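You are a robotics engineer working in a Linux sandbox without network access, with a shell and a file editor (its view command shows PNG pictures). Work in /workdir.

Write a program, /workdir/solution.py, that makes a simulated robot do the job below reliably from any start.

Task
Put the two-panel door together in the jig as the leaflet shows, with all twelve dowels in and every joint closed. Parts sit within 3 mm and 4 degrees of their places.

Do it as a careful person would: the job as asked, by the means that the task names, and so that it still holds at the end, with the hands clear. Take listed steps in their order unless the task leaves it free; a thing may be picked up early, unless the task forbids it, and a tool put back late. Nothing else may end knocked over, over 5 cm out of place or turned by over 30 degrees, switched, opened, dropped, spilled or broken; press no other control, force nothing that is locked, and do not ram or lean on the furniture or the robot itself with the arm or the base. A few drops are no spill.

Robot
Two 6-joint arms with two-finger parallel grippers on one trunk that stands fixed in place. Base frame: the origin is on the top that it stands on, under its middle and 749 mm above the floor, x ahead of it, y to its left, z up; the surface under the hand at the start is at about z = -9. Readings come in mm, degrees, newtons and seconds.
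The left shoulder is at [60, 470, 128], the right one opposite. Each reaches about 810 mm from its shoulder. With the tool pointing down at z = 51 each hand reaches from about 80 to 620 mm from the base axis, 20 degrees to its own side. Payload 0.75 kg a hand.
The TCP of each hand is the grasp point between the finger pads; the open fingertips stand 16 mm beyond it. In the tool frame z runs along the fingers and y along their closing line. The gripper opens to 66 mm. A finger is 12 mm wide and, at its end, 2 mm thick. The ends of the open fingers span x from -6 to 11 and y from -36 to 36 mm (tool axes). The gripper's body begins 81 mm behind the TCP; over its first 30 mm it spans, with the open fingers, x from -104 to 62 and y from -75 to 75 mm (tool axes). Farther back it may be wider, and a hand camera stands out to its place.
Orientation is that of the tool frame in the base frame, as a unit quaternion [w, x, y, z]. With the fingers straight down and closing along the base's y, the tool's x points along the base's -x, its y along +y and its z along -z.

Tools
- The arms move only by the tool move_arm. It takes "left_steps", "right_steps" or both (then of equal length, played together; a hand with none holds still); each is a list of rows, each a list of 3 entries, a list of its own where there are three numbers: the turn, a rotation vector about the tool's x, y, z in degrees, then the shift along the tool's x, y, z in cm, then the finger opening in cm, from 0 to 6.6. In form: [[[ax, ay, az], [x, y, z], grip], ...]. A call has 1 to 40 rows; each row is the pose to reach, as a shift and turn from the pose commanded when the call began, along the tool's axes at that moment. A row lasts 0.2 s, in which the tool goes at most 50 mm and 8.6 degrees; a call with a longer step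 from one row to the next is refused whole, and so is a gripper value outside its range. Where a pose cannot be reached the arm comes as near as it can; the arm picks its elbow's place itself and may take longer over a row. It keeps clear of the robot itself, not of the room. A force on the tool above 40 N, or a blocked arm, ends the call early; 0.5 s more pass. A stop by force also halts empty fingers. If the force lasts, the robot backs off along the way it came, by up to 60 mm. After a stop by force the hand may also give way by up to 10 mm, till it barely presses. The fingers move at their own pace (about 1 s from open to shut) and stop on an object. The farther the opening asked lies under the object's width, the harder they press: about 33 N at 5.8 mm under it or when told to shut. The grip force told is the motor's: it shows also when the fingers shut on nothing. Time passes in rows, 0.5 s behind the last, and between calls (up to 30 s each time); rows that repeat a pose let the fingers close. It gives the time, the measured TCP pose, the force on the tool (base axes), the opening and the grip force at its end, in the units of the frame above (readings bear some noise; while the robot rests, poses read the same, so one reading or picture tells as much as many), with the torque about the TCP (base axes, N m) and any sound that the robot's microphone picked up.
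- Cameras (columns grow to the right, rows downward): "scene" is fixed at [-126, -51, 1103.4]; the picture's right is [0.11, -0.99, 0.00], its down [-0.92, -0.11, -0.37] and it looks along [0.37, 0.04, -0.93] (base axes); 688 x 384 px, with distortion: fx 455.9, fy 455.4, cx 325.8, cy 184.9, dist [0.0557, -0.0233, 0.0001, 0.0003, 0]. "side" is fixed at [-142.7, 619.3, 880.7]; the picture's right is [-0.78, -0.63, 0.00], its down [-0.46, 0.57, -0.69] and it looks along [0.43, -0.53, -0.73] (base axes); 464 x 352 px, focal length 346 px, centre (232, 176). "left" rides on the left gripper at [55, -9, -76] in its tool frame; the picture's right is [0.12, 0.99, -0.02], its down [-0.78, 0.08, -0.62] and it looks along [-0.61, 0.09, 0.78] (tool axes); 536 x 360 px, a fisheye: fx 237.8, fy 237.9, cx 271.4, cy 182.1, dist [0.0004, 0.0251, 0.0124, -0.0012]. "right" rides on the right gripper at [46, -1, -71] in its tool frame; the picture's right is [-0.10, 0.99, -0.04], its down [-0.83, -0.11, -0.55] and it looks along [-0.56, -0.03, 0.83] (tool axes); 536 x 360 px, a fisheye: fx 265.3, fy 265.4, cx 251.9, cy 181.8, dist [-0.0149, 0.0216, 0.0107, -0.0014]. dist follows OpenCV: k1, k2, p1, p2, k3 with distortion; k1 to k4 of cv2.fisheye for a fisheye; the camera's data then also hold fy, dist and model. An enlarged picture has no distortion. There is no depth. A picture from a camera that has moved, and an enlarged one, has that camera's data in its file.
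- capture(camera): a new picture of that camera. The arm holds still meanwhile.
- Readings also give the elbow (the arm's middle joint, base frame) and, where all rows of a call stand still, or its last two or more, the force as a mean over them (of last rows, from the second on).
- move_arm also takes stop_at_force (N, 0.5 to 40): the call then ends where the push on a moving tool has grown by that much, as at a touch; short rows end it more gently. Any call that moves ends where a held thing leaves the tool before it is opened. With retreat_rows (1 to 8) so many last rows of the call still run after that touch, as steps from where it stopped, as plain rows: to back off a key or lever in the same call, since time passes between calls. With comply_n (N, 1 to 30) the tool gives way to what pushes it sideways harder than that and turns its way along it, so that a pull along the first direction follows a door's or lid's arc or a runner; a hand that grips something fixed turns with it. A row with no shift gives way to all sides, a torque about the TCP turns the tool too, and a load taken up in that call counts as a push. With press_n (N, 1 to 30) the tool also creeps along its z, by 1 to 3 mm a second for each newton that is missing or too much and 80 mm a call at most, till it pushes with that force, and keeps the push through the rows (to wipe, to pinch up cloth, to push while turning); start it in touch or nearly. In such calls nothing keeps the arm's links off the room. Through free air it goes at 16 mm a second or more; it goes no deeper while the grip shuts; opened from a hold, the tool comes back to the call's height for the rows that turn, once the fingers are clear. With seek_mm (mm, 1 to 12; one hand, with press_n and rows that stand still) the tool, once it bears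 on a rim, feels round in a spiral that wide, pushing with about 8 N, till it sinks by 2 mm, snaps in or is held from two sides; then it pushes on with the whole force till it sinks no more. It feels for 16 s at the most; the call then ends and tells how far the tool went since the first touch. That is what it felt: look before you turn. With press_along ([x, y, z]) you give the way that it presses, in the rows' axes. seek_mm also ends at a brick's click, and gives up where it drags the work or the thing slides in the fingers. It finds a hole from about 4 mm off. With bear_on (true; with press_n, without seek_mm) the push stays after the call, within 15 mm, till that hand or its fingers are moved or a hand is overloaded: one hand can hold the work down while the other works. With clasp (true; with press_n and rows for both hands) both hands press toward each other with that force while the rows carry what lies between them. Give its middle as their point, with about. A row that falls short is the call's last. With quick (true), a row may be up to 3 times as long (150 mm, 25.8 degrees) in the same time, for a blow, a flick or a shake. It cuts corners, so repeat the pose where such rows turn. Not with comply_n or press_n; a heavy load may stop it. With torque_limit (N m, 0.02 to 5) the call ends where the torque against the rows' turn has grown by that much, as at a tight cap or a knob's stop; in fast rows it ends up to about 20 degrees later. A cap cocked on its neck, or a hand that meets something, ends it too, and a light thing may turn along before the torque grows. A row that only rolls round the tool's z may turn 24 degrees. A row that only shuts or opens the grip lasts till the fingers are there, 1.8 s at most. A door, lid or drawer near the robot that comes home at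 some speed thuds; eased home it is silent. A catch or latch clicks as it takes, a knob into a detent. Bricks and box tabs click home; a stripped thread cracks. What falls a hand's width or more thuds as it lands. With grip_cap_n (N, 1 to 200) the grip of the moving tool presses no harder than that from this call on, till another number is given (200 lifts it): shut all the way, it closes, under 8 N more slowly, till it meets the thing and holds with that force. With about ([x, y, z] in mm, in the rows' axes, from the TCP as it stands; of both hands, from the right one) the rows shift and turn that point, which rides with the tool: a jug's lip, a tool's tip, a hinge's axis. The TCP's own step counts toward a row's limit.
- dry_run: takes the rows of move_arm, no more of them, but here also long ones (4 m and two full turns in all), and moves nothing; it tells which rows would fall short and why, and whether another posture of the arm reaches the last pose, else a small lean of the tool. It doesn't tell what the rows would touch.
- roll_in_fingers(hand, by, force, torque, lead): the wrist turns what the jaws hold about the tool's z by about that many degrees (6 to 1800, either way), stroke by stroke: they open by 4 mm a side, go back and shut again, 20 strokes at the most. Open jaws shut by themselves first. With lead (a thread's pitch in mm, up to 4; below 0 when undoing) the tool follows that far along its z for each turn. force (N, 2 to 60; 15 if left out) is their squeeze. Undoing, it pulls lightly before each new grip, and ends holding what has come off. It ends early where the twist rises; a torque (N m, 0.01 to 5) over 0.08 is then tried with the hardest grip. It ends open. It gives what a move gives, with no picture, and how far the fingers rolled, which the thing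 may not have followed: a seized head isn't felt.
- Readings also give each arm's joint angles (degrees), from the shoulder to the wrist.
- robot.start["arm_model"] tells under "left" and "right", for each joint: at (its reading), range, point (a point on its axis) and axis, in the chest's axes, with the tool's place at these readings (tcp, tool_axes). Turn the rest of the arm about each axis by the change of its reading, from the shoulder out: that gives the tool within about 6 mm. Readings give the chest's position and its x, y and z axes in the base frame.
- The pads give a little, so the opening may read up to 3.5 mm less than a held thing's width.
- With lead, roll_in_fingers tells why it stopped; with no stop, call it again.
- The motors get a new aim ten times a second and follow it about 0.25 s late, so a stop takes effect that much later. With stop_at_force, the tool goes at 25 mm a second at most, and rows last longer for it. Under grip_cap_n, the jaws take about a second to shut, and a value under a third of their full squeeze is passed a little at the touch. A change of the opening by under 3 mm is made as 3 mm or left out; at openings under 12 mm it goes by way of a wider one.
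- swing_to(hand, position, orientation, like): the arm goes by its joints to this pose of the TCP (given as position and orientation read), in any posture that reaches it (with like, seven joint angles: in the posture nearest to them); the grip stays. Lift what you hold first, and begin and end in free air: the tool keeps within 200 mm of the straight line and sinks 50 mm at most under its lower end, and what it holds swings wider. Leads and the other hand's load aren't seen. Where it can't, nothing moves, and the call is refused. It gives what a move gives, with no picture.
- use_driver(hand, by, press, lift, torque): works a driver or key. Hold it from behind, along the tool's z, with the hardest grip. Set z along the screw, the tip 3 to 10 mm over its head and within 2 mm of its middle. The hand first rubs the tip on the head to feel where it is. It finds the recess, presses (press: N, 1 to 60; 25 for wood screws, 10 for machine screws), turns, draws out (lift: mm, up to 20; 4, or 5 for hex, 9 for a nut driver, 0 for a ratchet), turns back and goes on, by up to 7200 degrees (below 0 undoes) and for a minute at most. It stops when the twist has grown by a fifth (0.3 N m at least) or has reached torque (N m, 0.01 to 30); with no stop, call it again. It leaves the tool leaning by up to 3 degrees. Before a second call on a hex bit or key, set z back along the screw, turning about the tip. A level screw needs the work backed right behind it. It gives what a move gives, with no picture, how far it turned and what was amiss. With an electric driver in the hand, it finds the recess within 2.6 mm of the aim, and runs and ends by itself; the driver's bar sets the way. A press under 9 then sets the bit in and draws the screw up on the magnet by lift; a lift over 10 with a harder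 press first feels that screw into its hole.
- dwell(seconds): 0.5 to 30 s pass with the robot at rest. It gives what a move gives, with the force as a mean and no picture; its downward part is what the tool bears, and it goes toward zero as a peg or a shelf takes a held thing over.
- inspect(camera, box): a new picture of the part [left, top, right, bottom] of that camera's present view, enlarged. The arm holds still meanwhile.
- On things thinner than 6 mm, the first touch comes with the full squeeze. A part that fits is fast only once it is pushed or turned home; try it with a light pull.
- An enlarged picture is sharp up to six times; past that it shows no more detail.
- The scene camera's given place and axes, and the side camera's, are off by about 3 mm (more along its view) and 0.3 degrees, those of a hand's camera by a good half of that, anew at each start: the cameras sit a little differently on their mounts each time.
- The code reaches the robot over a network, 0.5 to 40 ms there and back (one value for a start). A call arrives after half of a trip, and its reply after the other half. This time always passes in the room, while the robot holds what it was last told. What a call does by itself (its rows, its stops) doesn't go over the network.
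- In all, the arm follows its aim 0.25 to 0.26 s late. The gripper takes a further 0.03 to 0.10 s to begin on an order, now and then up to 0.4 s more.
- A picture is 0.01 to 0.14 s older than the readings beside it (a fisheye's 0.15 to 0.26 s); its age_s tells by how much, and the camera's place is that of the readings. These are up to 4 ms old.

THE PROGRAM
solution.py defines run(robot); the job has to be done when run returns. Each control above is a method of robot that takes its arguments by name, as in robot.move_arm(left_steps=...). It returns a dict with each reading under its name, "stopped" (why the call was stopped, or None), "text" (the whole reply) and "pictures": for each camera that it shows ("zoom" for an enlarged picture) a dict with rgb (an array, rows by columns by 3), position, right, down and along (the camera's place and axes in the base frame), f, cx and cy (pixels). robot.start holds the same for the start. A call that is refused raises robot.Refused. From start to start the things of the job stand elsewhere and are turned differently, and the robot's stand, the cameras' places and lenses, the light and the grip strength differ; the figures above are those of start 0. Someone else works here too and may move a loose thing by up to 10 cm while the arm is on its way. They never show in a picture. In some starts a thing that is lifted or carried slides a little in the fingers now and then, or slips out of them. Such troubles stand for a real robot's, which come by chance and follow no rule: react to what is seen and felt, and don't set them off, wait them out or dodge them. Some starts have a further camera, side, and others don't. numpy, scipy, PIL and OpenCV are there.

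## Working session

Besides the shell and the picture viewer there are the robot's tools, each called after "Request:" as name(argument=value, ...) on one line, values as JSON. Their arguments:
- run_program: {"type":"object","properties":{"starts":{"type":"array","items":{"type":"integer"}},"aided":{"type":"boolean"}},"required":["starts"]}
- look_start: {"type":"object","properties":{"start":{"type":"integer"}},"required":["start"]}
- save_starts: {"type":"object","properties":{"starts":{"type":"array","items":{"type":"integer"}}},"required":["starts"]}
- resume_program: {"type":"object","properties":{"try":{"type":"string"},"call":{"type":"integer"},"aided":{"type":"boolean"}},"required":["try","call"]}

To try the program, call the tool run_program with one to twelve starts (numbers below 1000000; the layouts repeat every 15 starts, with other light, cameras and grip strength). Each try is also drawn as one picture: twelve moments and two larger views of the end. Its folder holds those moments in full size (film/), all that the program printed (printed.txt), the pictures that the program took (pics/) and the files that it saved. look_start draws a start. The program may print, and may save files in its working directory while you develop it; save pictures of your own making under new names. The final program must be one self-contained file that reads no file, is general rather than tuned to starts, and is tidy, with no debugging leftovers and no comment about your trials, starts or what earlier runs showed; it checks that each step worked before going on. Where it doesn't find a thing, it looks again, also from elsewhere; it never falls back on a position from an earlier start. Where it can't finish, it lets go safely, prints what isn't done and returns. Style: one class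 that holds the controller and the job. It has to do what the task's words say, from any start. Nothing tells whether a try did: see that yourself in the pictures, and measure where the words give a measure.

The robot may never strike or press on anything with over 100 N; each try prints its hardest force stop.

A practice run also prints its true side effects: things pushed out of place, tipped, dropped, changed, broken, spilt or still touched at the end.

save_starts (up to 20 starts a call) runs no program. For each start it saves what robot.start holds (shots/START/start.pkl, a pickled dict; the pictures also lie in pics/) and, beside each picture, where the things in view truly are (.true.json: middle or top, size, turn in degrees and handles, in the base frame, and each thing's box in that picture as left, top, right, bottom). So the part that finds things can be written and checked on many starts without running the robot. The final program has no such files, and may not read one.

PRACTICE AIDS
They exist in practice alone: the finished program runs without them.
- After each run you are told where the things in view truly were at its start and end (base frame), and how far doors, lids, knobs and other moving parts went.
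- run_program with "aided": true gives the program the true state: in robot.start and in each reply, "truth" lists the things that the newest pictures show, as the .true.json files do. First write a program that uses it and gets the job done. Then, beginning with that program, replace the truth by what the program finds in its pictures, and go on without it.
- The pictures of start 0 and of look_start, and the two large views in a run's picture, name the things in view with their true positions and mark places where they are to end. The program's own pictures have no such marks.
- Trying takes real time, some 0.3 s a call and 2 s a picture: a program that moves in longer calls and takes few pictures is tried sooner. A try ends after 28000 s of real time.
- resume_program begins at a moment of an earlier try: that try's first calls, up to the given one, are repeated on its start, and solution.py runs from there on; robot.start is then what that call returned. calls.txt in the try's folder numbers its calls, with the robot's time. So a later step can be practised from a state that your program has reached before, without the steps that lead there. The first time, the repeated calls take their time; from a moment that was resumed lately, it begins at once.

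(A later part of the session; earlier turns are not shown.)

```bash
cd /workdir && cat src/g_plan.py
```

```text
    # ------------------------------------------------------------ choosing grasps

    def grasps(self, arm, kind):
        half = HALVES[kind] * self.scale
        boxes, out = boxed([(plain_shape(half), np.eye(4))]), []
        for grasp in grasp_fan(kind, half, self.scale):
            hand = hand_of(arm, grasp.width)
            if distances(apply(grasp.T, hand.points[hand.pads > 0]), boxes).min() > 9:
                out.append(grasp)
        return out

    @staticmethod
    def cheapest(arm, tools, gap, rise, boxes):
        """Of these tool poses, the cost and index of the one that is best come down to from rise above."""
        options = []
        for index, tool in enumerate(tools):
            ends = [joints_for(arm, shift(z=height) @ tool) for height in (0, rise)]
            if ends[0] is not None and ends[1] is not None and reach_of(*ends) < 100 + 3 * rise:
                options.append((max(strain(q) for q in ends) + 0.02 * (ends[0][3:] ** 2).sum(), index, ends))
        best = (np.inf, 0)
        for cost, index, (low, high) in sorted(options, key=lambda option: option[0]):
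            room = np.inf
            for share in (0, 0.3, 1):
                if room > 1 and cost < best[0]:
                    room = min(room, clearance(arm, low + (high - low) * share, gap, boxes))
            if 1 < room < np.inf:
                best = min(best, (cost + 2 / room, index))
        return best

    def set_down(self, arm, kind, grasp, seat, boxes):
        """The cost of setting a part into its seat with this grasp, and the symmetry to use."""
        tools = [self.door.T @ seat.T @ twin @ grasp.T for twin in SYMMETRIES[kind]]
        cost, index = self.cheapest(arm, tools, opened(grasp.width), seat.depth + HOVER, boxes)
        return cost + 2 * grasp.cost, SYMMETRIES[kind][index]

    def meeting(self, part, holds):
        """The cost and pose of the best place to pass a part between two (arm, grasp) holds."""
        holds = sorted(holds, key=lambda hold: hold[0].name)
        options = []
        for frame in meeting_poses(*[grasp.T for _, grasp in holds]):
            angles = [joints_for(arm, frame @ grasp.T @ shift(z=-back)) for arm, grasp in holds for back in (0, STANDOFF)]
            if all(q is not None for q in angles) and max(reach_of(*angles[:2]), reach_of(*angles[2:])) < 200:
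                wrists = sum(0.02 * (q[3:] ** 2).sum() for q in angles[::2])
                pivoting = sum((np.cross(grasp.T[:3, 3] + 10 * grasp.T[:3, 2], frame[2, :3]) @ grasp.T[:3, 1]
                                * WEIGHTS[part.kind] / 60) ** 2 for _, grasp in holds)
                options.append((sum(strain(q) for q in angles) / 2 + wrists + pivoting + frame[2, 3] / 1000, frame, angles))
        boxes = self.obstacles(holds[0][0], skip=[part], alone=True)
        for cost, frame, angles in sorted(options, key=lambda option: option[0])[:25]:
            if all(clearance(arm, q, opened(grasp.width), boxes, self.load_points(part, inv(grasp.T))) > 18
                   for (arm, grasp), q in zip(holds, angles[::2])):
                return cost, frame
        return np.inf, None

    def relays(self, part, starts, goals):
        """Ways to pass a part from a start hold to a goal hold of the other arm, the cheap ones first."""
        pairs = [(start.cost + goal.cost, start, goal) for start in starts for goal in goals if start.arm is not goal.arm]
        for cost, start, goal in sorted(pairs, key=lambda pair: pair[0])[:3000]:
            takes = [Rec(T=twin @ goal.grasp.T, width=goal.grasp.width) for twin in SYMMETRIES[part.kind]]
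            takes = [take for take in takes if take.T[:3, 2] @ start.grasp.T[:3, 2] < 0.6]
            for take in sorted(takes, key=lambda take: take.T[:3, 2] @ start.grasp.T[:3, 2]
                               + 0.3 * abs(take.T[:3, 1] @ start.grasp.T[:3, 1]))[:4]:
                room = hands_apart(start.arm, start.grasp, goal.arm, take)
                if room > (2 if part.kind == "dowel" else 10):
                    effort, frame = self.meeting(part, [(start.arm, start.grasp), (goal.arm, take)])
                    if frame is not None:
                        yield Rec(cost=cost + effort + 2 + 5 / (room + 5), start=start, take=take, frame=frame)

    def holds(self, part):
        """The ways to hold a part that can be had at once: the present one, or all that take it where it lies."""
        if part.holder:
            return [Rec(arm=part.holder, grasp=Rec(T=inv(part.T), width=part.holder.width, cost=0), cost=0)]
        found = []
        for arm in self.arms:
            boxes = self.obstacles(arm, skip=[part], alone=True)
            for grasp in self.grasps(arm, part.kind):
                tools = [self.where(part) @ twin @ grasp.T for twin in SYMMETRIES[part.kind]]
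                tools = [tool for tool in tools if tool[2, 2] < -0.4]
                cost, index = self.cheapest(arm, tools, opened(grasp.width), STANDOFF, boxes)
                if cost < np.inf:
                    hold = Rec(T=inv(self.where(part)) @ tools[index], width=grasp.width, cost=grasp.cost)
                    found.append(Rec(arm=arm, grasp=hold, cost=cost + grasp.cost))
        return found

    def hold_for(self, part, goal):
        """The best hold with which one hand moves a part from where it is to a pose close by."""
        holds = self.holds(part)
        for hold in holds:
            boxes = self.obstacles(hold.arm, skip=[part], alone=True)
            hold.cost += self.cheapest(hold.arm, [goal @ hold.grasp.T], opened(hold.grasp.width), STANDOFF, boxes)[0]
        if all(hold.cost == np.inf for hold in holds):
            raise RuntimeError(f"no hand can get at the {part.kind}")
        return min(holds, key=lambda hold: hold.cost)

    def plan(self, part, seat):
        """The next move that brings a part nearer to its seat: a hold to start from and, maybe, a hand-over; or None."""
        starts, goals, spares, plans = [hold for hold in self.holds(part) if hold.grasp.cost < LIFTABLE], [], [], []
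        for arm in self.arms:
            boxes = self.obstacles(arm, skip=[part], alone=True)
            plans += [Rec(cost=start.cost + self.set_down(arm, part.kind, start.grasp, seat, boxes)[0], start=start, take=None)
                      for start in starts if start.arm is arm]
            for grasp in self.grasps(arm, part.kind):
                if grasp.cost < LIFTABLE:
                    spares.append(Rec(arm=arm, grasp=grasp, cost=grasp.cost + 10))
                    goals.append(Rec(arm=arm, grasp=grasp, cost=self.set_down(arm, part.kind, grasp, seat, boxes)[0]))
        goals = [goal for goal in goals if goal.cost < np.inf]
        plans = [plan for plan in plans if plan.cost < np.inf]
        if not plans or min(plan.cost for plan in plans) > 3:
            plans += itertools.islice(self.relays(part, starts, goals), 6)
        if not plans and goals:
            plans += itertools.islice(self.relays(part, starts, spares), 6)
        return min(plans, key=lambda plan: plan.cost, default=None)

    def seats(self):
        """The leaflet's steps. A seat has a pose in the door, a depth and a sway, which a rail shares with its top dowels."""
        outer, rail, pin = np.mean(HOLES[1:]), 2 * STILE[2] + RAIL[2], DOWEL[2]
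        holes = (HOLES[0], -HOLES[0], HOLES[2], HOLES[1], -HOLES[1], -HOLES[2])
        steps = [("stile", 0, STILE[2], JIG_TOP - JIG_FLOOR, None)]
        steps += [("dowel", x, rail - RAIL[2], pin, None) for x in holes]
        steps += [("twin", 0, rail, pin, None), ("rail", -outer, rail, pin, None), ("rail", outer, rail, pin, rz(np.pi))]
        steps += [("panel", x, rail - RAIL[2] - GROOVE_DEPTH + PANEL[2], 2 * RAIL[2] + GROOVE_DEPTH, None)
                  for x in (outer / 2, -outer / 2)]
        steps += [("dowel", x, rail + RAIL[2] + pin - RAIL_HOLE, RAIL_HOLE, None) for x in holes]
        steps += [("stile", 0, 2 * rail - STILE[2], 2 * pin - RAIL_HOLE, rx(np.pi))]
        seats = [Rec(kind=kind, T=pose(rotation, np.array([x, 0, z]) * self.scale), depth=depth * self.scale,
                     sway=node(np.eye(4)), part=None, done=False)
                 for kind, x, z, depth, rotation in steps]
        for seat in seats[12:18]:
            seat.sway = min(seats[7:10], key=lambda under: abs(under.T - seat.T)[0, 3]).sway
        return seats
```

```bash
cd /workdir && cat src/h_work.py
```

```text
    # ------------------------------------------------------------ fine moves

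    @staticmethod
    def joints(arm, tool):
        q = joints_for(arm, tool, 7 * DEG)
        if q is None:
            raise RuntimeError(f"the {arm.name} hand cannot reach its aim")
        return q

    def glide(self, arm, tool, step=12):
        """Moves the tool along a straight line."""
        twist = twist_between(arm.tool.T, tool)
        shares = np.linspace(0, 1, int(np.linalg.norm(twist[:3]) / 10) + 2)[1:]
        self.follow(arm, [arm.q] + [self.joints(arm, twisted(arm.tool.T, twist * share)) for share in shares], step)

    def nudge(self, arm, tool, points, tolerance):
        """Corrects the resting arm till these points of the tool's frame are within the tolerance of their aim."""
        goal = self.joints(arm, tool)
        for attempt in range(12):
            error = (apply(arm.tool.T, points) - apply(tool, points)) * [1, 1, 0.5]
            if np.linalg.norm(error, axis=-1).max() < tolerance * (1 + 0.1 * attempt):
                return
            arm.bias = np.clip(arm.bias + 0.3 * (goal - arm.q), -0.6 * DEG, 0.6 * DEG)
            self.play(arm, self.aims(arm, [goal]))

    def stir(self, arm, tool, heights, radius=0.0, push=0.0, wring=(0, 0, 0)):
        """Takes the tool through these heights over a pose while it circles, or turns to and fro once by wring.

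        Gives how far from that pose the held part, or else the fingertips, end up.
        """
        point = arm.held.T[:3, 3] if arm.held else FINGERTIP
        centre, rows = apply(tool, point), []
        for row, height in enumerate(heights, 1):
            aside = rz(1.1 * row) @ EX * radius * (row < len(heights))
            turned = turn(np.multiply(wring, np.sin(2 * np.pi * row / len(heights))))
            rows.append(self.joints(arm, pose(turned, centre + aside + height * EZ) @ shift(*-centre) @ tool))
        arm.overloaded = self.play(arm, self.aims(arm, rows, -push * EZ))
        self.note("stir", arm, apply(arm.tool.T, point) - centre, push)
        return apply(arm.tool.T, point) - centre

    def strokes(self, arm, tool, most, enough, wring=(0, 0, 0), way=-1):
        """Moves the tool down (or up) to a pose with as much force as it takes; yields after each stroke."""
        left, force, steer = (tool[2, 3] - arm.tool.T[2, 3]) * way, 2.0, np.zeros(3)
        while left > enough and force <= most:
            heights = way * (min(left + 1, 3.5) * np.r_[0.5, np.ones(11 if np.any(wring) else 1)] - left)
            offset = self.stir(arm, shift(*steer) @ tool, heights, 0, -way * force, wring) + steer
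            before, left = left, -way * offset[2]
            if arm.overloaded or np.hypot(*offset[:2]) > 5:
                return
            force += min(1.5 + force / 4, 4.5) * (before - left < 1.5)
            steer = np.clip(steer - 0.5 * offset * [1, 1, 0], -6, 6)
            yield

    def drive(self, arm, tool, most, enough=0.5, **manner):
        """Makes strokes till they end. Gives the way that is left."""
        list(self.strokes(arm, tool, most, enough, **manner))
        return abs(tool[2, 3] - arm.tool.T[2, 3])

    @staticmethod
    def wring(arm):
        """The twist, with a little rocking, that frees a pinched dowel in a tight hole."""
        axes = arm.tool.T[:3, :3]
        return (axes[2, 2] ** 2 * 18 * EZ + 1.5 * np.cross(EZ, axes[:, 1])) * DEG

    def set_grip(self, arm, gap):
        if gap != arm.grip:
            arm.grip = gap
            self.play(arm, [arm.aim] * 2)

    # ------------------------------------------------------------ measuring

    def around(self, middle, half):
        return middle + (np.array(list(itertools.product((-1, 1), repeat=3))) * half) @ self.jig.T[:3, :3].T

    def measure(self, views, free, reaches, only=None, seek=0.0):
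        """Fits parts to the views, and with them the door's lean and the small errors that the arms have just here."""
        tools = [view.chain[0] for view in views] + [arm.tool for arm in self.arms if arm.held]
        free = list({id(tool): (tool, spread(0.7, 0.12), tool.T) for tool in tools}.values()) + list(free)
        if self.steps[0].done:
            free.append((self.door, spread([0.6, 0.2, 0.2], [0.5, 0.03, 0.06]), self.jig.T @ shift(z=JIG_FLOOR * self.scale)))
        for view in views if seek else []:
            slips = twist_grid(spread([seek, seek, 0], 0), 0.5, 1) @ carried(view.chain[1].T).T
            search([self.staged(view)], view.chain[0], slips, 3, only)
        fit([self.staged(view) for view in views], free, reaches, only)
        for arm in self.arms:
            arm.base = arm.tool.T @ inv(links(arm, arm.q).tool) @ arm.base

    def settle(self, views, part, doubt, twists, others=(), guesses=()):
        """Fits a part from where it is thought to be and from the best of many twists. Gives how well it then agrees."""
        self.measure(views, others, (10, 8, 4, 2), [other for other in self.parts if other is not part], 4)
        start, trials = part.T, []
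        for guess, candidates in [(start, twists[:1]), (start, twists)] + [(guess, twists) for guess in guesses]:
            part.T = guess
            search(views, part, candidates, 4, [part])
            fit(views, [(part, doubt)], (12, 6, 3), [part])
            trials.append((agreement(views, part) - 0.04 * (len(candidates) > 1), part.T))
        part.T = max(trials, key=lambda trial: trial[0])[1]
        self.measure(views, [(part, doubt)] + list(others), (4, 2))
        self.note("settled", views, part, start, trials)
        return agreement(views, part)

    def settle_in_hand(self, views, part, others=()):
        """Fits a held part, which may have slid between the pads or pivoted about them."""
        to_part = carried(inv(part.T) @ shift(*PAD))
        step, angle = (0.5, 1.5 * DEG) if part.kind == "dowel" else (1.0, 0.4 * DEG)
        twists = twist_grid(spread([9 * step, 0, 9 * step], [0, 12, 0]), step, angle)
        return self.settle(views, part, to_part * spread([2, 0.4, 2], [1, 3, 1]), twists @ to_part.T, others)

    def own_view(self, arm, part):
        if part.kind == "dowel":
            return self.look(arm, self.around(self.where(part)[:3, 3] - 8 * EZ, [20, 20, 28]), 110)
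        return self.look_ahead(arm)

    def watch(self, arm, points, before, extra):
        """Looks at points with the free hand, across the earlier lines of sight."""
        middle, ways = points.mean(axis=0), []
        sights = [unit(chained(view.chain)[:3, 3] - middle) for view in before]
        for bearing, rise in itertools.product(range(0, 360, 15), (12, 25, 40)):
            way = rz(bearing * DEG) @ ry(-rise * DEG) @ EX
            alike = max([0.0] + [abs(way @ sight) for sight in sights])
            ways.append((way, ((rise - 22) / 30) ** 2 + 3 * alike ** 4 + 1.5 * (way @ self.jig.T[:3, 0]) ** 8))
        q = self.viewpoint(arm, points, ways, (150, 220, 300, 400), extra)
        if q is None:
            return []
        self.set_grip(arm, WIDE_OPEN)
        self.travel(arm, q)
        return [self.look(arm, points, 90)]

    # ------------------------------------------------------------ taking and passing parts

    def close_on(self, arm, part, grasp):
        """Shuts the fingers that stand round a part and counts it as held."""
        frame = self.where(part)
        self.nudge(arm, frame @ grasp.T, PAD, 0.7 if part.kind == "dowel" else 1.2)
        self.set_grip(arm, 0.0)
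        if not max(grasp.width - 4, 1.5) < arm.gap < grasp.width + 2:
            raise RuntimeError(f"the {part.kind} is not in the fingers")
        self.adopt(arm, part, self.where(part))
        arm.width = grasp.width

    def adopt(self, arm, part, frame):
        """Counts a part as held; the pads have centred and squared it."""
        in_hand = inv(arm.tool.T) @ frame
        across = in_hand[1, :3] * [1, 1, 0] if part.kind == "dowel" else np.round(in_hand[1, :3])
        in_hand = pose(turn(np.cross(in_hand[:3, :3] @ unit(across), EY))) @ in_hand
        in_hand[1, 3] = 0
        if part.holder:
            part.holder.held = None
        part.T, part.holder, arm.held = in_hand, arm, part

    def take(self, arm, part, grasp):
        """Comes down on a part, with a last look at it, and shuts the fingers."""
        self.set_grip(arm, opened(grasp.width))
        self.travel(arm, self.joints(arm, shift(z=STANDOFF) @ self.where(part) @ grasp.T))
        twists = twist_grid(resting_spread(part.T, 5, 0, 0, 0), 0.5, 1)
        if self.settle([self.own_view(arm, part)], part, resting_spread(part.T, 2, 0.7, 1.5, 1), twists) < 0.45:
            raise RuntimeError(f"the {part.kind} is not where it was")
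        self.glide(arm, shift(z=16) @ self.where(part) @ grasp.T)
        self.glide(arm, self.where(part) @ grasp.T, 6)
        self.close_on(arm, part, grasp)

    def pick(self, arm, part, grasp):
        self.take(arm, part, grasp)
        start = arm.tool.T
        if part.kind == "dowel":
            self.glide(arm, shift(z=8) @ start, 4)
            if arm.tool.T[2, 3] < start[2, 3] + 4 and self.drive(arm, shift(z=16) @ start, 20, 1, wring=self.wring(arm), way=1) > 5:
                raise RuntimeError("the dowel does not come out")
        self.glide(arm, shift(z=STANDOFF) @ start, 8)

    def let_go(self, arm, seat=None):
        """Opens the fingers without strain in the arm and draws the hand back."""
        part = arm.held
        self.play(arm, self.aims(arm, [arm.q]))
        frame = self.where(part)
        part.holder, part.seat, arm.held = None, seat, None
        part.T = inv(chained(self.chain_of(part)[:-1])) @ frame
        self.set_grip(arm, opened(arm.width))
        upward = part.kind == "dowel" or not seat
        self.glide(arm, shift(z=30) @ arm.tool.T if upward else arm.tool.T @ shift(z=-STANDOFF))

    def set_aside(self, part):
        """Lays a stile down so far from the jig that a hand can take it even when the door stands."""
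        lying = inv(self.jig.T) @ part.T
        goal = self.jig.T @ pose(np.round(lying[:3, :3]), (lying[0, 3], np.copysign(ASIDE, lying[1, 3]), 9 * self.scale))
        hold = self.hold_for(part, goal)
        self.take(hold.arm, part, hold.grasp)
        self.glide(hold.arm, shift(z=8) @ hold.arm.tool.T, 5)
        self.glide(hold.arm, shift(z=8) @ goal @ inv(part.T), 6)
        self.drive(hold.arm, goal @ inv(part.T), 2)
        self.let_go(hold.arm)

    def hand_over(self, part, take, frame):
        giver, taker = part.holder, self.other(part.holder)
        self.travel(giver, self.joints(giver, frame @ inv(part.T)))
        self.set_grip(taker, opened(take.width))
        self.travel(taker, self.joints(taker, self.where(part) @ take.T @ shift(z=-STANDOFF)))
        if self.settle_in_hand([self.own_view(arm, part) for arm in self.arms], part) < 0.45:
            raise RuntimeError(f"the {part.kind} has shifted in the fingers")
        self.glide(taker, self.where(part) @ take.T @ shift(z=-30))
        self.glide(taker, self.where(part) @ take.T, 8)
        self.close_on(taker, part, take)
        self.set_grip(giver, opened(giver.width))
        self.glide(giver, giver.tool.T @ shift(z=-STANDOFF))

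    # ------------------------------------------------------------ fitting parts

    def mates(self, seat):
        """The filled seats that a seat's part will touch, but for the bottom stile."""
        return [other for other in self.steps[1:] if other.part and other is not seat
                and (np.abs(other.T - seat.T)[:3, 3] < (HALVES[seat.kind] + HALVES[other.kind]) * self.scale + 1).all()]

    def play_round(self, seat):
        """How far the finished parts round a seat may lean and shift in their joints, for a fit."""
        near = {id(other): other for mate in self.mates(seat) for other in [mate] + self.mates(mate) if other is not seat}
        free = []
        for other in near.values():
            foot = carried(shift(other.T[0, 3], 0, 2 * STILE[2] * self.scale))
            if other.kind == "dowel":
                free.append((other.part, spread([0.15, 0.15, 1], [1.5, 1.5, 0]), other.T))
            else:
                free.append((other.sway, foot * spread([1.2 if other.kind == "panel" else 0.25, 0.25, 0.3], 0.6), np.eye(4)))
        return free

    def mouth(self, seat, height):
        """A seat's pose for a part that is still this high: it follows the tops of its mates as they lean."""
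        level = seat.T[2, 3] - HALVES[seat.kind][2] * self.scale + seat.depth
        mates = [mate for mate in self.mates(seat) if mate.kind == "dowel" or seat.kind != "stile"]
        if not mates:
            return seat.T
        spots = np.array([((seat if seat.kind == "dowel" else mate).T[0, 3], 0, level) for mate in mates])
        moves = np.array([apply(mate.sway.T @ mate.part.T @ inv(mate.T), spot) for mate, spot in zip(mates, spots)]) - spots
        moves *= np.clip(height / seat.depth, 0, 1) if seat.T[2, 3] < 150 else 1
        levers = spots[:, 0] - seat.T[0, 3]
        yaw = levers @ moves[:, 1] / (levers @ levers + 100)
        return pose(rz(yaw) @ seat.T[:3, :3], seat.T[:3, 3] + moves.mean(axis=0))

    def over(self, seat, part, height):
        """The tool's pose when it holds its part at this height over a seat."""
        return shift(z=height) @ self.door.T @ self.mouth(seat, height) @ inv(part.T)

    def joint_views(self, seat, arm, height, extra=()):
        """Pictures, from two sides, of the foot of a part at this height over its seat and of what it goes onto."""
        half = HALVES[seat.kind] * self.scale
        foot = seat.T[:3, 3] + EZ * (height - half[2])
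        spots = [self.around(apply(self.door.T, foot), [half[0] + 15, 10, 25])] * 2
        if seat.kind == "stile":
            places = (0.9, -0.9) if seat is self.steps[0] else (0.9, 0.9, 0, -0.9, -0.9)
            spots = [self.around(apply(self.door.T, foot + EX * x * half[0]), [40, 10, 30]) for x in places]
            spots.sort(key=lambda spot: abs(spot[0, 1] - np.copysign(500, self.other(arm).tool.T[1, 3])))
        views = [self.own_view(arm, seat.part or arm.held)]
        for spot in spots:
            views += self.watch(self.other(arm), spot, views[-1:], extra)
        return views

    def feet(self, part, seat):
        """The two ends of the edge of a part that goes in first, in the part's frame."""
        return np.array([(-1, 0, -seat.T[2, 2]), (1, 0, -seat.T[2, 2])]) * HALVES[part.kind] * self.scale

    def feel_in(self, part, seat, radius):
        """Feels for the way in with a held part. Tells whether it sank."""
        arm, rim = part.holder, self.over(seat, part, seat.depth)
        self.glide(arm, shift(z=2.5) @ rim, 5)
        self.nudge(arm, shift(z=2.5) @ rim, apply(part.T, self.feet(part, seat)), 0.7)
        height = self.stir(arm, rim, np.r_[np.linspace(1, -2.5, 11), -3.5, -4.5], radius)[2]
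        for push in (1, 3, 6):
            if -3 < height < -0.3:
                height = self.stir(arm, rim, np.full(7, -5.0), 1.0, push)[2]
        return height <= (-2.2 if part.kind == "stile" else -2.8)

    def put(self, part, seat):
        """Lines a held part up over its seat, starts it into its joint and pushes it in."""
        arm = part.holder
        grasp = Rec(T=inv(part.T), width=arm.width, cost=0)
        part.T = part.T @ inv(self.set_down(arm, part.kind, grasp, seat, self.obstacles(arm, alone=True))[1])
        self.travel(arm, self.joints(arm, self.over(seat, part, seat.depth + HOVER)))
        path = arm_bodies(arm, self.joints(arm, self.over(seat, part, 0)), arm.gap)
        for attempt in range(7):
            if self.settle_in_hand(self.joint_views(seat, arm, seat.depth + 6, path), part, self.play_round(seat)) < 0.45:
                raise RuntimeError(f"the {part.kind} has shifted in the fingers")
            feet = self.feet(part, seat)
            heights = (apply(self.where(part), feet) - apply(self.door.T @ seat.T, feet))[:, 2]
            self.note("feet", heights - seat.depth)
            if heights.max() < seat.depth - 1.4:
                return self.push_in(part, seat)
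            if not any(self.feel_in(part, seat, radius + 0.15 * attempt) for radius in (0.5, 0.9)):
                self.glide(arm, self.over(seat, part, seat.depth + 5), 5)
            elif part.kind == "dowel":
                return self.push_in(part, seat)
        raise RuntimeError(f"the {part.kind} does not go in")

    def push_in(self, part, seat):
        """Pushes a started part as far as the fingers can and lets go."""
        arm = part.holder
        if part.kind == "panel":
            self.glide(arm, self.over(seat, part, 8), 6)
        if part.kind == "dowel":
            self.drive(arm, self.over(seat, part, 0), 13, 1.0, wring=self.wring(arm))
        else:
            self.drive(arm, self.over(seat, part, 0), 10, 1.0)
        seat.part = part
        self.let_go(arm, seat)

    def tamping_pose(self, arms, point, part):
        """The arm and tool pose that best set the shut fingertips on a point of a part from above."""
        options = []
        for arm in arms:
            boxes = self.obstacles(arm, skip=[part], alone=True)
            for tilt in np.array([0, 10, -10, 20, -20, 30, -30, 40, -40]) * DEG:
                tip = FINGERTIP - EX * 4.5 * np.sign(tilt)
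                tools = [pose(rz(yaw) @ DOWN @ ry(tilt), point) @ shift(*-tip) for yaw in np.arange(12) * np.pi / 6]
                cost, index = self.cheapest(arm, tools, 0, 25, boxes)
                cost += 2 * abs(tilt) + np.linalg.norm(arm.tool.T[:3, 3] - point) / 1500
                options.append(Rec(cost=cost, arm=arm, tool=tools[index], tip=tip))
        if all(option.cost == np.inf for option in options):
            raise RuntimeError(f"no hand can press on the {part.kind}")
        return min(options, key=lambda option: option.cost)

    def crowns(self, seat):
        """The spots on a placed part's top on which to press, in the part's frame."""
        places = (0.75, -0.75) if seat.kind == "stile" else (0,)
        return np.array([(x, 0, seat.T[2, 2]) for x in places]) * HALVES[seat.kind] * self.scale

    def tamp(self, seat):
        """Presses a placed part down with shut fingers; a stile takes a hand at each end."""
        spots = self.crowns(seat)
        points, goals = apply(self.where(seat.part), spots), apply(self.jig.T @ shift(z=JIG_FLOOR * self.scale) @ seat.T, spots)
        choices = [self.arms] if len(spots) == 1 else [[arm] for arm in self.arms]
        presses = [self.tamping_pose(arms, point, seat.part) for arms, point in zip(choices, points)]
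        for press in presses:
            self.set_grip(press.arm, 0.0)
            self.travel(press.arm, self.joints(press.arm, shift(z=20) @ press.tool))
            self.measure([self.own_view(press.arm, seat.part)], [], (10, 8, 4, 2), seek=3)
        for press in presses:
            self.glide(press.arm, shift(z=3) @ press.tool, 6)
            self.nudge(press.arm, shift(z=3) @ press.tool, press.tip, 0.8)
            self.stir(press.arm, press.tool, [1, -1, -2])
        list(itertools.zip_longest(*[self.strokes(press.arm, shift(*goal - point - EZ) @ press.tool, 32, 0.8)
                                     for press, point, goal in zip(presses, points, goals)]))
        for share in (0.4, 0.0)[-len(presses):]:
            for press in presses:
                self.play(press.arm, self.aims(press.arm, [press.arm.q], -25 * share * EZ))
        for press in presses:
            self.glide(press.arm, shift(z=25) @ press.arm.tool.T)

    def standing(self, seat):
        """Looks at a placed part from two sides. Gives how high it still stands over its place."""
        part = seat.part
        arm = min(self.arms, key=lambda arm: np.linalg.norm(arm.tool.T[:3, 3] - self.where(part)[:3, 3]))
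        views = self.joint_views(seat, arm, seat.depth + 6)
        to_part = carried(inv(seat.T) @ shift(*seat.T[:3, 3] - 12 * EZ))
        guesses = [shift(z=height) @ seat.T for height in np.arange(0, min(seat.depth, 20), 4)]
        if part.kind == "dowel":
            twists, doubt = twist_grid(spread([0, 0, 2], [12, 12, 0]), 0.5, 1.5 * DEG), spread([0.5, 0.5, 2], [3, 3, 0])
        else:
            twists, doubt = twist_grid(spread([1.4, 2.8, 2.1], [0, 2.4, 0]), 0.7, 0.2 * DEG), spread([1, 1, 2], 1)
        fits = self.settle(views, part, doubt, twists @ to_part.T, self.play_round(seat), guesses)
        errors = apply(part.T, self.crowns(seat)) - apply(seat.T, self.crowns(seat))
        self.note("standing", errors)
        if fits < 0.45 or np.abs(errors[:, :2]).max() > 12:
            raise RuntimeError(f"the {part.kind} does not stand in its place")
        return errors[:, 2].max()

    def press_home(self, seat):
        """Looks how far a placed part is in and, if need be, presses it on."""
        height = self.standing(seat)
        if height < (1.7 if seat.kind == "dowel" else 0.8):
            seat.done = True
        elif seat.kind == "dowel" and seat.depth - height < 10.5:
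            hold = self.hold_for(seat.part, self.door.T @ seat.T)
            self.take(hold.arm, seat.part, hold.grasp)
            self.push_in(seat.part, seat)
        else:
            self.tamp(seat)

    def off_jig(self, part):
        return abs(apply(inv(self.jig.T), part.T[:3, 3])[1])

    def advance(self, seat):
        """Makes the next move toward filling a seat."""
        if seat.part:
            return self.press_home(seat)
        held = [arm.held for arm in self.arms if arm.held]
        stiles = sorted(self.loose("stile"), key=self.off_jig)
        if not held and len(stiles) == 1 and self.off_jig(stiles[0]) < ASIDE - 8:
            return self.set_aside(stiles[0])
        for part in held or (stiles if seat.kind == "stile" else self.loose(seat.kind)):
            plan = self.plan(part, seat)
            if plan and not held:
                return self.pick(plan.start.arm, part, plan.start.grasp)
            if plan:
                return self.hand_over(part, plan.take, plan.frame) if plan.take else self.put(part, seat)
        raise RuntimeError(f"no grasp gets the {seat.kind} to its place")
```

```bash
cd /workdir && cat dev/tail_common.py dev/tail_job.py dev/build.sh dev/ed.py dev/lib.py dev/s.sh dev/m.py dev/p1.py
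```

```text
# ---- development harness
import pickle, time, os, traceback, sys
np.set_printoptions(precision=2,suppress=True,linewidth=200)
def draw(view,k=1,traces=None):
    if traces is None:
        traces=traces_of([view],[],8)
        for t in traces: find_edges(t,3); match_edges(t,1.5)
    im=cv2.resize(view.image.clip(0,255).astype(np.uint8),None,fx=k,fy=k,interpolation=cv2.INTER_CUBIC)[...,::-1].copy()
    for t in traces:
        if t.view is view:
            for p,g,w in zip(t.pixels,t.gap,t.weight):
                cv2.circle(im,tuple((((p+.5)*k-.5)*16).round().astype(int)),16,(0,255,0) if abs(g)<1.3 and w>.05 else (0,0,255),-1,cv2.LINE_AA,4)
    return im
def eul(T): return np.r_[T[:3,3],Rotation.from_matrix(T[:3,:3]).as_euler('ZYX',degrees=True)]
def tw(t): return t/spread(1,1)
class Proxy:
    def __init__(s,robot,n=0,keep=False): s.r=robot; s.n=n; s.start=robot.start; s.Refused=robot.Refused; s.log=[] if keep else None; s.t=0; s.truth=robot.start.get('truth')
    def __getattr__(s,name):
        f=getattr(s.r,name)
        def call(**kw):
            r=f(**kw); s.n+=1; s.t=r.get('t',s.t); s.truth=r.get('truth',s.truth); s.last=r
            if s.log is not None: s.log.append((name,kw,r))
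            extra=[l for l in r['text'].split('\n') if any(w in l.lower() for w in('sound','heard','click','thud','short','stopp','microph'))]
            if extra: print('   #%d'%s.n,' | '.join(extra)[:260])
            return r
        return call
class Replay:
    Refused=ValueError
    def __init__(s,fn): d=pickle.load(open(fn,'rb')); s.start=d['start']; s.log=d['log']; s.i=0
    def __getattr__(s,name):
        def call(**kw):
            n,k,r=s.log[s.i]; s.i+=1; assert n==name,(n,name); return r
        return call
RESUME=None; UNTIL=99; FIX=lambda b:0; SKIP=()
def one(x): return ' '.join(str(x).replace('[','[ ').replace(']',' ]').split()).replace('[ ','[').replace(' ]',']').replace('-0. ','0 ').replace('. ',' ')
LOG=open('log.txt','w')
def log(*a,**k): print(*a,**k,file=LOG,flush=True)
class Dev(DoorBuilder):
    def save(s):
        pickle.dump({k:v for k,v in s.__dict__.items() if k not in('robot','shapes')},open('ck_%d.pkl'%s.robot.n,'wb')); log('ck%d'%s.robot.n,end=' ')
    def note(s,tag,*a):
        n=s.robot.n
        if tag=='stir': log('%.0f/%.0f%s'%(a[2],a[0].force[2],one(a[1].round(1))),end=' ')
        elif tag=='feet': log('feet',one(a[0].round(1)),end=' ')
        elif tag=='standing': log('stands',one(a[0].round(1)),end=' ')
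        elif tag=='settled':
            views,part,start,trials=a; f=sys._getframe(2)
            while f.f_code.co_name.startswith('settle'): f=f.f_back
            tag=f.f_code.co_name
            cv2.imwrite('%04d_%s.jpg'%(n,tag),np.hstack([cv2.resize(draw(v),(536,536)) for v in views]))
            log('\n#%d'%n,tag,'%.2f'%agreement(views,part),one(np.array([t[0] for t in trials])),'d',one(tw(twist_between(start,part.T)).round(1)),end=' ')
def run(robot):
    t0=time.time()
    if RESUME:
        b=Dev.__new__(Dev); b.__dict__.update(pickle.load(open('/workdir/runs/%s/ck_%d.pkl'%RESUME,'rb'))); b.robot=Proxy(robot,RESUME[1]); b.shapes=kit_shapes(b.scale); FIX(b)
    else: b=Dev(Proxy(robot))
    try:
        if not RESUME:
            vs,ov=b.take_stock(); b.steps=b.seats(); b.save(); log('scale %.3f'%b.scale,one(np.array([support(fit([v],[(node(np.eye(4)),spread(1,1)),(v.chain[0],spread(.01,.001))],(3,)).traces)[0] for v in vs+ov])))
            cv2.imwrite('stock.jpg',np.hstack([cv2.resize(draw(b.staged(v)),(536,536)) for v in vs+ov]))
        for i,seat in enumerate(b.steps[:UNTIL]):
            if seat.done or i in SKIP: continue
            log('\n== %d %s t=%.0f'%(i,seat.kind,b.robot.t),end=' ')
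            for _ in range(9):
                if not seat.done: b.advance(seat); b.save()
            assert seat.done
        for arm in b.arms: b.park(arm)
    except Exception:
        print(traceback.format_exc()[-100:]); log(traceback.format_exc()); b.save()
        for c in ('scene','left','right'): cv2.imwrite('fail_%s.jpg'%c,b.robot.capture(camera=c)['pictures'][c]['rgb'][...,::-1])
    print('done %d real %.0f cpu %.0f'%(sum(s.done for s in b.steps),time.time()-t0,time.process_time()))
#!/bin/bash
cd /workdir; cat src/[a-y]*.py dev/tail_common.py dev/tail_$1.py > solution.py; shift; for l in "$@"; do echo "$l" >> solution.py; done; python3 -m py_compile solution.py
def sub(fn,*pairs):
    fn='/workdir/'+fn; s=open(fn).read()
    for a,b in zip(pairs[::2],pairs[1::2]):
        assert s.count(a)==1,(fn,s.count(a),a); s=s.replace(a,b)
    open(fn,'w').write(s)
def redef(fn,name,text):
    """replace the def called name by text"""
    import re
    fn='/workdir/'+fn; s=open(fn).read(); m=list(re.finditer(r'^( *)def %s\('%name,s,re.M)); assert len(m)==1,(name,len(m)); m=m[0]; n=len(m.group(1))
    e=re.compile(r'\n+(?= {0,%d}[^ \n])|\n*\Z'%n).search(s,m.end())
    open(fn,'w').write(s[:m.start()]+text.strip('\n')+s[e.start():])
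import glob,pickle,time,sys,os
_src=''.join(open(_f).read() for _f in sorted(glob.glob('/workdir/src/[a-y]*.py'))+['/workdir/dev/tail_common.py'])
open('/tmp/all_%d.py'%os.getpid(),'w').write(_src); exec(compile(_src,'/tmp/all_%d.py'%os.getpid(),'exec'))
def load(fn):
    b=DoorBuilder.__new__(DoorBuilder); b.__dict__.update(pickle.load(open(glob.glob('/workdir/runs/'+fn)[0],'rb'))); return b
#!/bin/bash
# s.sh RUN FROMSTEP TOSTEP : log without the stir details
awk -v a=$2 -v b=$3 '/^== /{n=$2} n>=a&&n<=b' /workdir/runs/$1/log.txt | sed -E 's/(-?[0-9]+)\/-?[0-9]+\[[-0-9.]+ [-0-9.]+ ([-0-9.]+)\]/\1:\2/g; s/ \[[-0-9. ]+\] d / d /' | grep -v '^  ' | tr '\n' ' ' | sed 's/== /\n== /g'; echo
import cv2,numpy as np,glob,sys
# m.py SIZE NCOL files: cuts the files into square tiles and lays them out in /tmp/m.jpg
S,N=int(sys.argv[1]),int(sys.argv[2]); t=[]
for f in sys.argv[3:]:
    im=cv2.imread(f); h,w=im.shape[:2]
    t+=[cv2.resize(im[:,i*h:(i+1)*h] if w%h==0 else im,(S,S),interpolation=cv2.INTER_AREA) for i in range(w//h if w%h==0 else 1)]
t+=[0*t[0]]*(-len(t)%N); cv2.imwrite('/tmp/m.jpg',np.vstack([np.hstack(t[i:i+N]) for i in range(0,len(t),N)]))
exec(open('/workdir/dev/lib.py').read())
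def gs(g): return 'p%s z%s y%s'%(apply(g.T,FINGERTIP).round().astype(int),g.T[:3,2].round(1),g.T[:3,1].round().astype(int))
b=load(sys.argv[1])
for seat in b.seats():
    t0=time.time(); part=b.loose(seat.kind)[-1 if seat.kind=='dowel' else 0]; out=[]
    try:
      for i in range(4):
        pl=b.plan(part,seat)
        if not part.holder:
            arm,g=pl.start.arm,pl.start.grasp; out.append('%.1f pick %s %s'%(pl.cost,arm.name[0],gs(g)))
        elif pl.take:
            arm,g=b.other(part.holder),pl.take; part.holder.held=None; out.append('pass %s at %s'%(gs(g),pl.frame[:3,3].round()))
        else:
            arm=part.holder; c,S=b.set_down(arm,part.kind,pl.start.grasp,seat,b.obstacles(arm,alone=True)); T=seat.mate.T@seat.T@S@pl.start.grasp.T
            out.append('put %.1f %s'%(c,(joints_for(arm,T)/DEG).round().astype(int))); break
        part.holder=arm; arm.held=part; part.T=inv(g.T); part.width=g.width
    except RuntimeError as e: out.append(str(e))
    print(seat.kind,int(seat.T[0,3]),'%.0fs'%(time.time()-t0),' '.join(' | '.join(out).split()))
    if part.holder: part.holder.held=None
    part.holder=None; part.T=seat.mate.T@seat.T; part.placed=True; seat.part=part
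```

```bash
cd /workdir && dev/s.sh 034_start3 0 19 | cut -c1-1500; tail -5 runs/034_start3/log.txt; cat runs/034_start3/printed.txt | cut -c1-200 | tail -12
```

```text
ck48 scale 0.983 [0.92 0.86 0.94 0.86 0.91 0.93 0.88 0.95 0.89 0.88 0.95 0.89 0.91 0.91 0.92 0.79 0.95 0.87 0.9 0.92]  
== 0 stile t=131  #51 take 0.97 d [0.2 0.3 0.2 0.1 -0.1 -0.1] ck55  #61 hand_over 0.96 d [0.1 -0.3 0.2 -0.2 -0.1 -0.] ck67  #75 put 0.98 d [-0.3 0 -0.1 -0.5 -0.1 0.2] feet [14.5 14.7] 0:-2.6 1:-4.  #88 put 0.98 d [0 0 -0.2 0.1 0 -0.1] feet [-3.3 -5.] 2:13. 2:8.6 2:3.2 2:-0.1 ck95  #101 standing 0.98 d [-0.4 0 0.1 -0.2 0 0.] stands [[-0.3 0.2 0.] [-0.3 0.2 0.2]] ck101  
== 1 dowel t=253  #106 take 0.97 d [0.4 0.4 0 -1.4 -0.2 -0.] 2:0.7 2:0.7 ck121  #124 take 0.89 d [0.1 0 0 0.2 -0.4 0.] ck131  #140 put 0.97 d [0.2 0.2 1.1 -0.2 -0.1 -0.2] feet [18.8 18.9] 0:0.2 0:-2.5 1:-2.5 3:-2.5 6:-3. 2:13.3 4:12.3 6:10.3 6:8.1 6:6.5 6:4.5 6:2.3 6:0.7 ck168  #174 standing 0.98 d [-0.3 0.1 4.7 0.6 1.3 0.4] stands [[0.3 -0.3 5.3]] 0:0. 2:6.2 4:6. 6:6. 10:6. 14:5.8 18:3.2 18:1.4 18:1.4 23:1.4 27:1.4 32:1.4 ck193  #199 standing 0.91 d [-0.4 0.1 -4.7 -1.3 -2.8 -0.] stands [[-1.1 0.3 0.6]] ck199  
== 2 dowel t=447  #202 take 0.93 d [-1.1 -0.8 -0.1 0 -0.2 0.1] ck207  #214 put 0.75 d [-1.1 0.1 0.6 -0.3 7.2 0.1] feet [14.4 13.7] 0:-2.1 1:-2.2 3:-2.4 6:-4.8 2:10.2 2:9.1 4:7.2 4:6.3 6:4.4 6:2.8 6:0.9 ck232  #239 standing 0.96 d [-0.9 0.1 2.8 -0.1 -2.1 -0.] stands [[-1.6 0.3 3.7]] 0:0. 2:4.2 4:4.2 6:3.5 10:1.2 10:1.3 14:1.2 18:1.2 23:1.2 27:1.1 32:1.2 ck257  #263 standing 0.98 d [0.1 -0.3 -3.1 -0.8 2.2 -0.5] stands [[-0.7 0.3 0.6]] ck263  
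== 3 dowel t=578  #266 take 0.93 d [-0.1 0.1 -0.8 -0.9 1.1 -0.] ck273  #280 put 0.98 d [0.3 0 0.7 -0.3 0.8 -0.2] feet [19.1 19.1] 0:-2.3 1:-2.5 3:-3. 2:13.1 4:11.8 6:10.4 10:7.9 10:4.4 10:1.3 10:-0.8 ck299  #304 standing 0.98 d [1.1 -0.8 1.9 0.8 -0.1 -0.] stands [[0.1 -0.3 1.]] ck304  
== 4 dowel t=674  #307 take 0.95 d [0.3 0.1 0.2 -0.2 0.1 0.] ck314  #321 put 0.98 d [-0.5 0.5 0.5 -0.3 -3.2 0.2] feet [18.3 18.7] 0:-2.5 1:-2.6 3:-2.6 6:-3.3 2:13.2 4:12. 6:10.4 6:9. 10:7.2 10:5.5 10:4.4 ck339  #344 standing 0.98 d [0 -0.7 4.7 -0.2 2.2 -0.5] stands [[1 -0.1 9.]]  #348 take 0.90 d [-0.4 0 -0.5 0.6 1 -0.] 2:7.6 4:6.7 6:5.1 6:3.4 6:1.7 6:0.6 ck363  #371 standing 0.88 d [0 0.2 2.2 -0.2 -1.1 0.] stands [[-0.5 0.3 2.9]] 0:0.9 2:4.7 4:4.7 6:4.6 10:4.6 14:4.4 18:3.1 23:0.8 23:0.8 27:0.8 32:0.8 ck390  #396 standing 0.95 d [0.1 0.2 -2.4 -1.1 3.4 -0.1] stands [[0.7 0.8 0.5]] ck396  
== 5 dowel t=882  #399 take 0.78 d [-0.2 0.2 -0.6 -1 0.9 -0.] ck405  #414 put 0.85 d [0.5 -0.1 0.4 0.3 0.4 -0.2] feet [12.8 12.7] 0:-4.1 2:9.9 2:8. 2:6.9 4:5.3 4:4. 6:1.5 6:-0.3 ck429  #435 standing 0.97 d [-0.2 0.3 5.4 1.4 2.1 0.4] stands [[0.7 -0.5 5.1]] 0:0.8 2:6.9 4:6.9 6:7.1 10:6.4 14:5.8 18:3. 18:2.5 23:2.6 27:2.6 32:2.6 ck452  #458 standing 0.95 d [-0.1 0.4 -4.4 -3.7 -1.7 -0.] stands [[-0.1 1.1 0.7]] ck458  
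== 6 dowel t=1026  #462 take 0.93 d [0.3 0.2 0 0.9 -0.3 0.1] ck468  #477 put 0.97 d [2.6 0.1 0 0.2 -1.2 0.2] feet [13.5 13.7] 0:-2.6 1:-3. 3:-4.3 2:11.1 2:10. 4:7.9 4:5.1 4:2.8 4:-0.1 ck493  #499 standing 0.96 d [-0.1 0.2 0.9 -0.1 0.5 -0.] stands [[0.4 -0.1 0.8]] ck499  
== 7 twin t=1135  #504 take 0.97 d [0.2 1.3 -0.2 -0.2 -0.1 -1.1] ck508  #519 put 0.98 d [0.6 -0.7 -0.4 0.4 -0.1 0.2] feet [13.5 13.8] 0:-1.7 1:-4.1  #531 put 0.96 d [-0.2 -0.3 0.2 0 0.1 -0.3] feet [-2.9 -3.1] 2:9.2 2:4.7 2:1.4 2:0.5 ck538  #544 standing 0.99 d [-0.1 1 0 0 -0.2 0.1] stands [[0 0.9 0.5]] ck544  
== 8 rail t=1286  #546 take 0.97 d [-0.2 0.7 -0.7 -0.2 -0.1 -0.3] ck551  #557 hand_over 0.97 d [0 -0.2 0.3 0.1 -0.2 0.] ck564  #574 put 0.92 d [-0.4 -0.4 0 0 0 0.4] feet [12.9 12.9] 0:-0.3 1:-0.4 3:-0.5 6:-0.2 0:-0.6 1:-0.9 3:-1.1 6:-1.4  #599 put 0.96 d [-0.6 0.3 0.3 0.1 0.8 -0.1] feet [6.9 6.4] 0:-1.4 1:-4.8  #613 put 0.98 d [0.1 0.1 0 0 0.2 -0.1] feet [-3.7 -3.8] 2:10.4 2:6.4 2:4.4 2:0.8 ck620  #627 standing 0.99 d [-0.8 1.3 -0.3 -0.1 -0.1 0.1] stands [[-0.7 1.6 0.5]] ck627  
== 9 rail t=1519  #630 take 0.98 d [-0.3 0.2 -0.3 -0.1 -0.1 0.7] ck634  #643 put 0.87 d [0 0.7 0.2 0.6 -0.1 -0.2] feet [14.3 14.2] 0:-2.5 1:-5.1  #655 put 0.92 d [-0.1 0 0.6 0 0.1 0.1] feet [-4.3 -4.3] 2:8. 2:4. 2:0.4 ck661  #667 standing 0.86 d [0 -0.6 -0.4 0.6 -0.2 -0.2] stands [[0.2 0.8 0.]] ck667  
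== 10 panel t=1629  #671 take 0.93 d [-1.6 0.2 -0.6 -0.1 0.6 0.1] ck676  #682 hand_over 0.91 d [-0.2 0.5 0.1 0 -0.7 0.3] ck689  #697 put 0.88 d [-0.5 0.2 1.4 0.3 -0.4 -0.3] feet [13.7 15.1] 0:-0. 0:-4.5  #713 put 0.89 d [2.3 -0.7 -2.1 -0.4 -0.7 -0.] feet [-5.1 -3.7] 2:0.6 ck718  #723 standing 0.91 d [0 0.1 -0.5 -0.2 0.6 0.2] stands [[1 1.1 0.1]] ck723  
== 11 panel t=1769  #726 take 0.95 d [0.4 0.8 -0.5 0.6 0.6 0.] ck731  #739 put 0.87 d [-1.8 -0.6 0.3 -0.3 -0.8 -0.1] feet [12.2 14.5] 0:-3.4  #750 put 0.91 d [0.5 0.5 -0.9 0 0.2 0.3] feet [-3.5 -3.] 2:14.5 4:14.4 6:14.3 10:14.1 ck758  #763 standing 0.74 d [0.2 -6.6 -11.7 -0.7 1.8 0.5] stands [[4.9 -2.6 3.2]] 0:-0.2 2:-4.2 ck775  #783 standing 0.51 d [-1.7 4.3 -1.1 0.3 -1.9 -1.1] stands [[0.1 1.2 2.1]] 0:-3.8 ck796  #802 standing 0.49 d [0.2 0.5 -0.9 -0.4 -0.3 0.9] stands [[-0.2 2.3 1.2]] 0:-1.9 ck812  #818 standing 0.57 d [0.7 -3.3 -3.1 1.4 1.3 -0.6] stands [[2.7 -3.2 -1.8]] ck818  
== 12 dowel t=1982  #821 take 0.95 d [-0.5 -0.8 -0.6 -1 0 0.] ck828  #838 put 0.76 d [-0.4 0 0.4 -0.2 0.2 -0.2] feet [12.9 12.8] 0:-3.4 2:10.1 2:3. 2:-4.5 ck851  #858 standing 0.62 d [-1.8 0.9 1.6 -5.9 -10.6 -0.3] stands [[-4.8 3 -2.5]] ck858  
== 13 dowel t=2087  #861 take 0.92 d [0.2 0 -0.1 -0.1 -0.1 0.1] ck868  #876 put 0.70 d [-0.1 0.1 0.4 0.1 0.4 0.1] feet [13.6 13.6] 0:-6.5 2:6. 2:-0.8 ck885  #890 standing 0.50 d [2.2 -4.2 15.3 11.2 10.3 0.1] stands [[5.9 -6.4 14.2]]  #894 take 0.52 d [5.2 -0.7 -0.4 -0.2 0 -0.] Traceback (most recent call last): RuntimeError: the dowel is not in the fingers  ck900  
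  File "solution.py", line 1558, in close_on
    raise RuntimeError(f"the {part.kind} is not in the fingers")
RuntimeError: the dowel is not in the fingers

ck900    #850 heard: thud
   #884 heard: thud
untimeError(f"the {part.kind} is not in the fingers")
RuntimeError: the dowel is not in the fingers

done 13 real 2308 cpu 131
```

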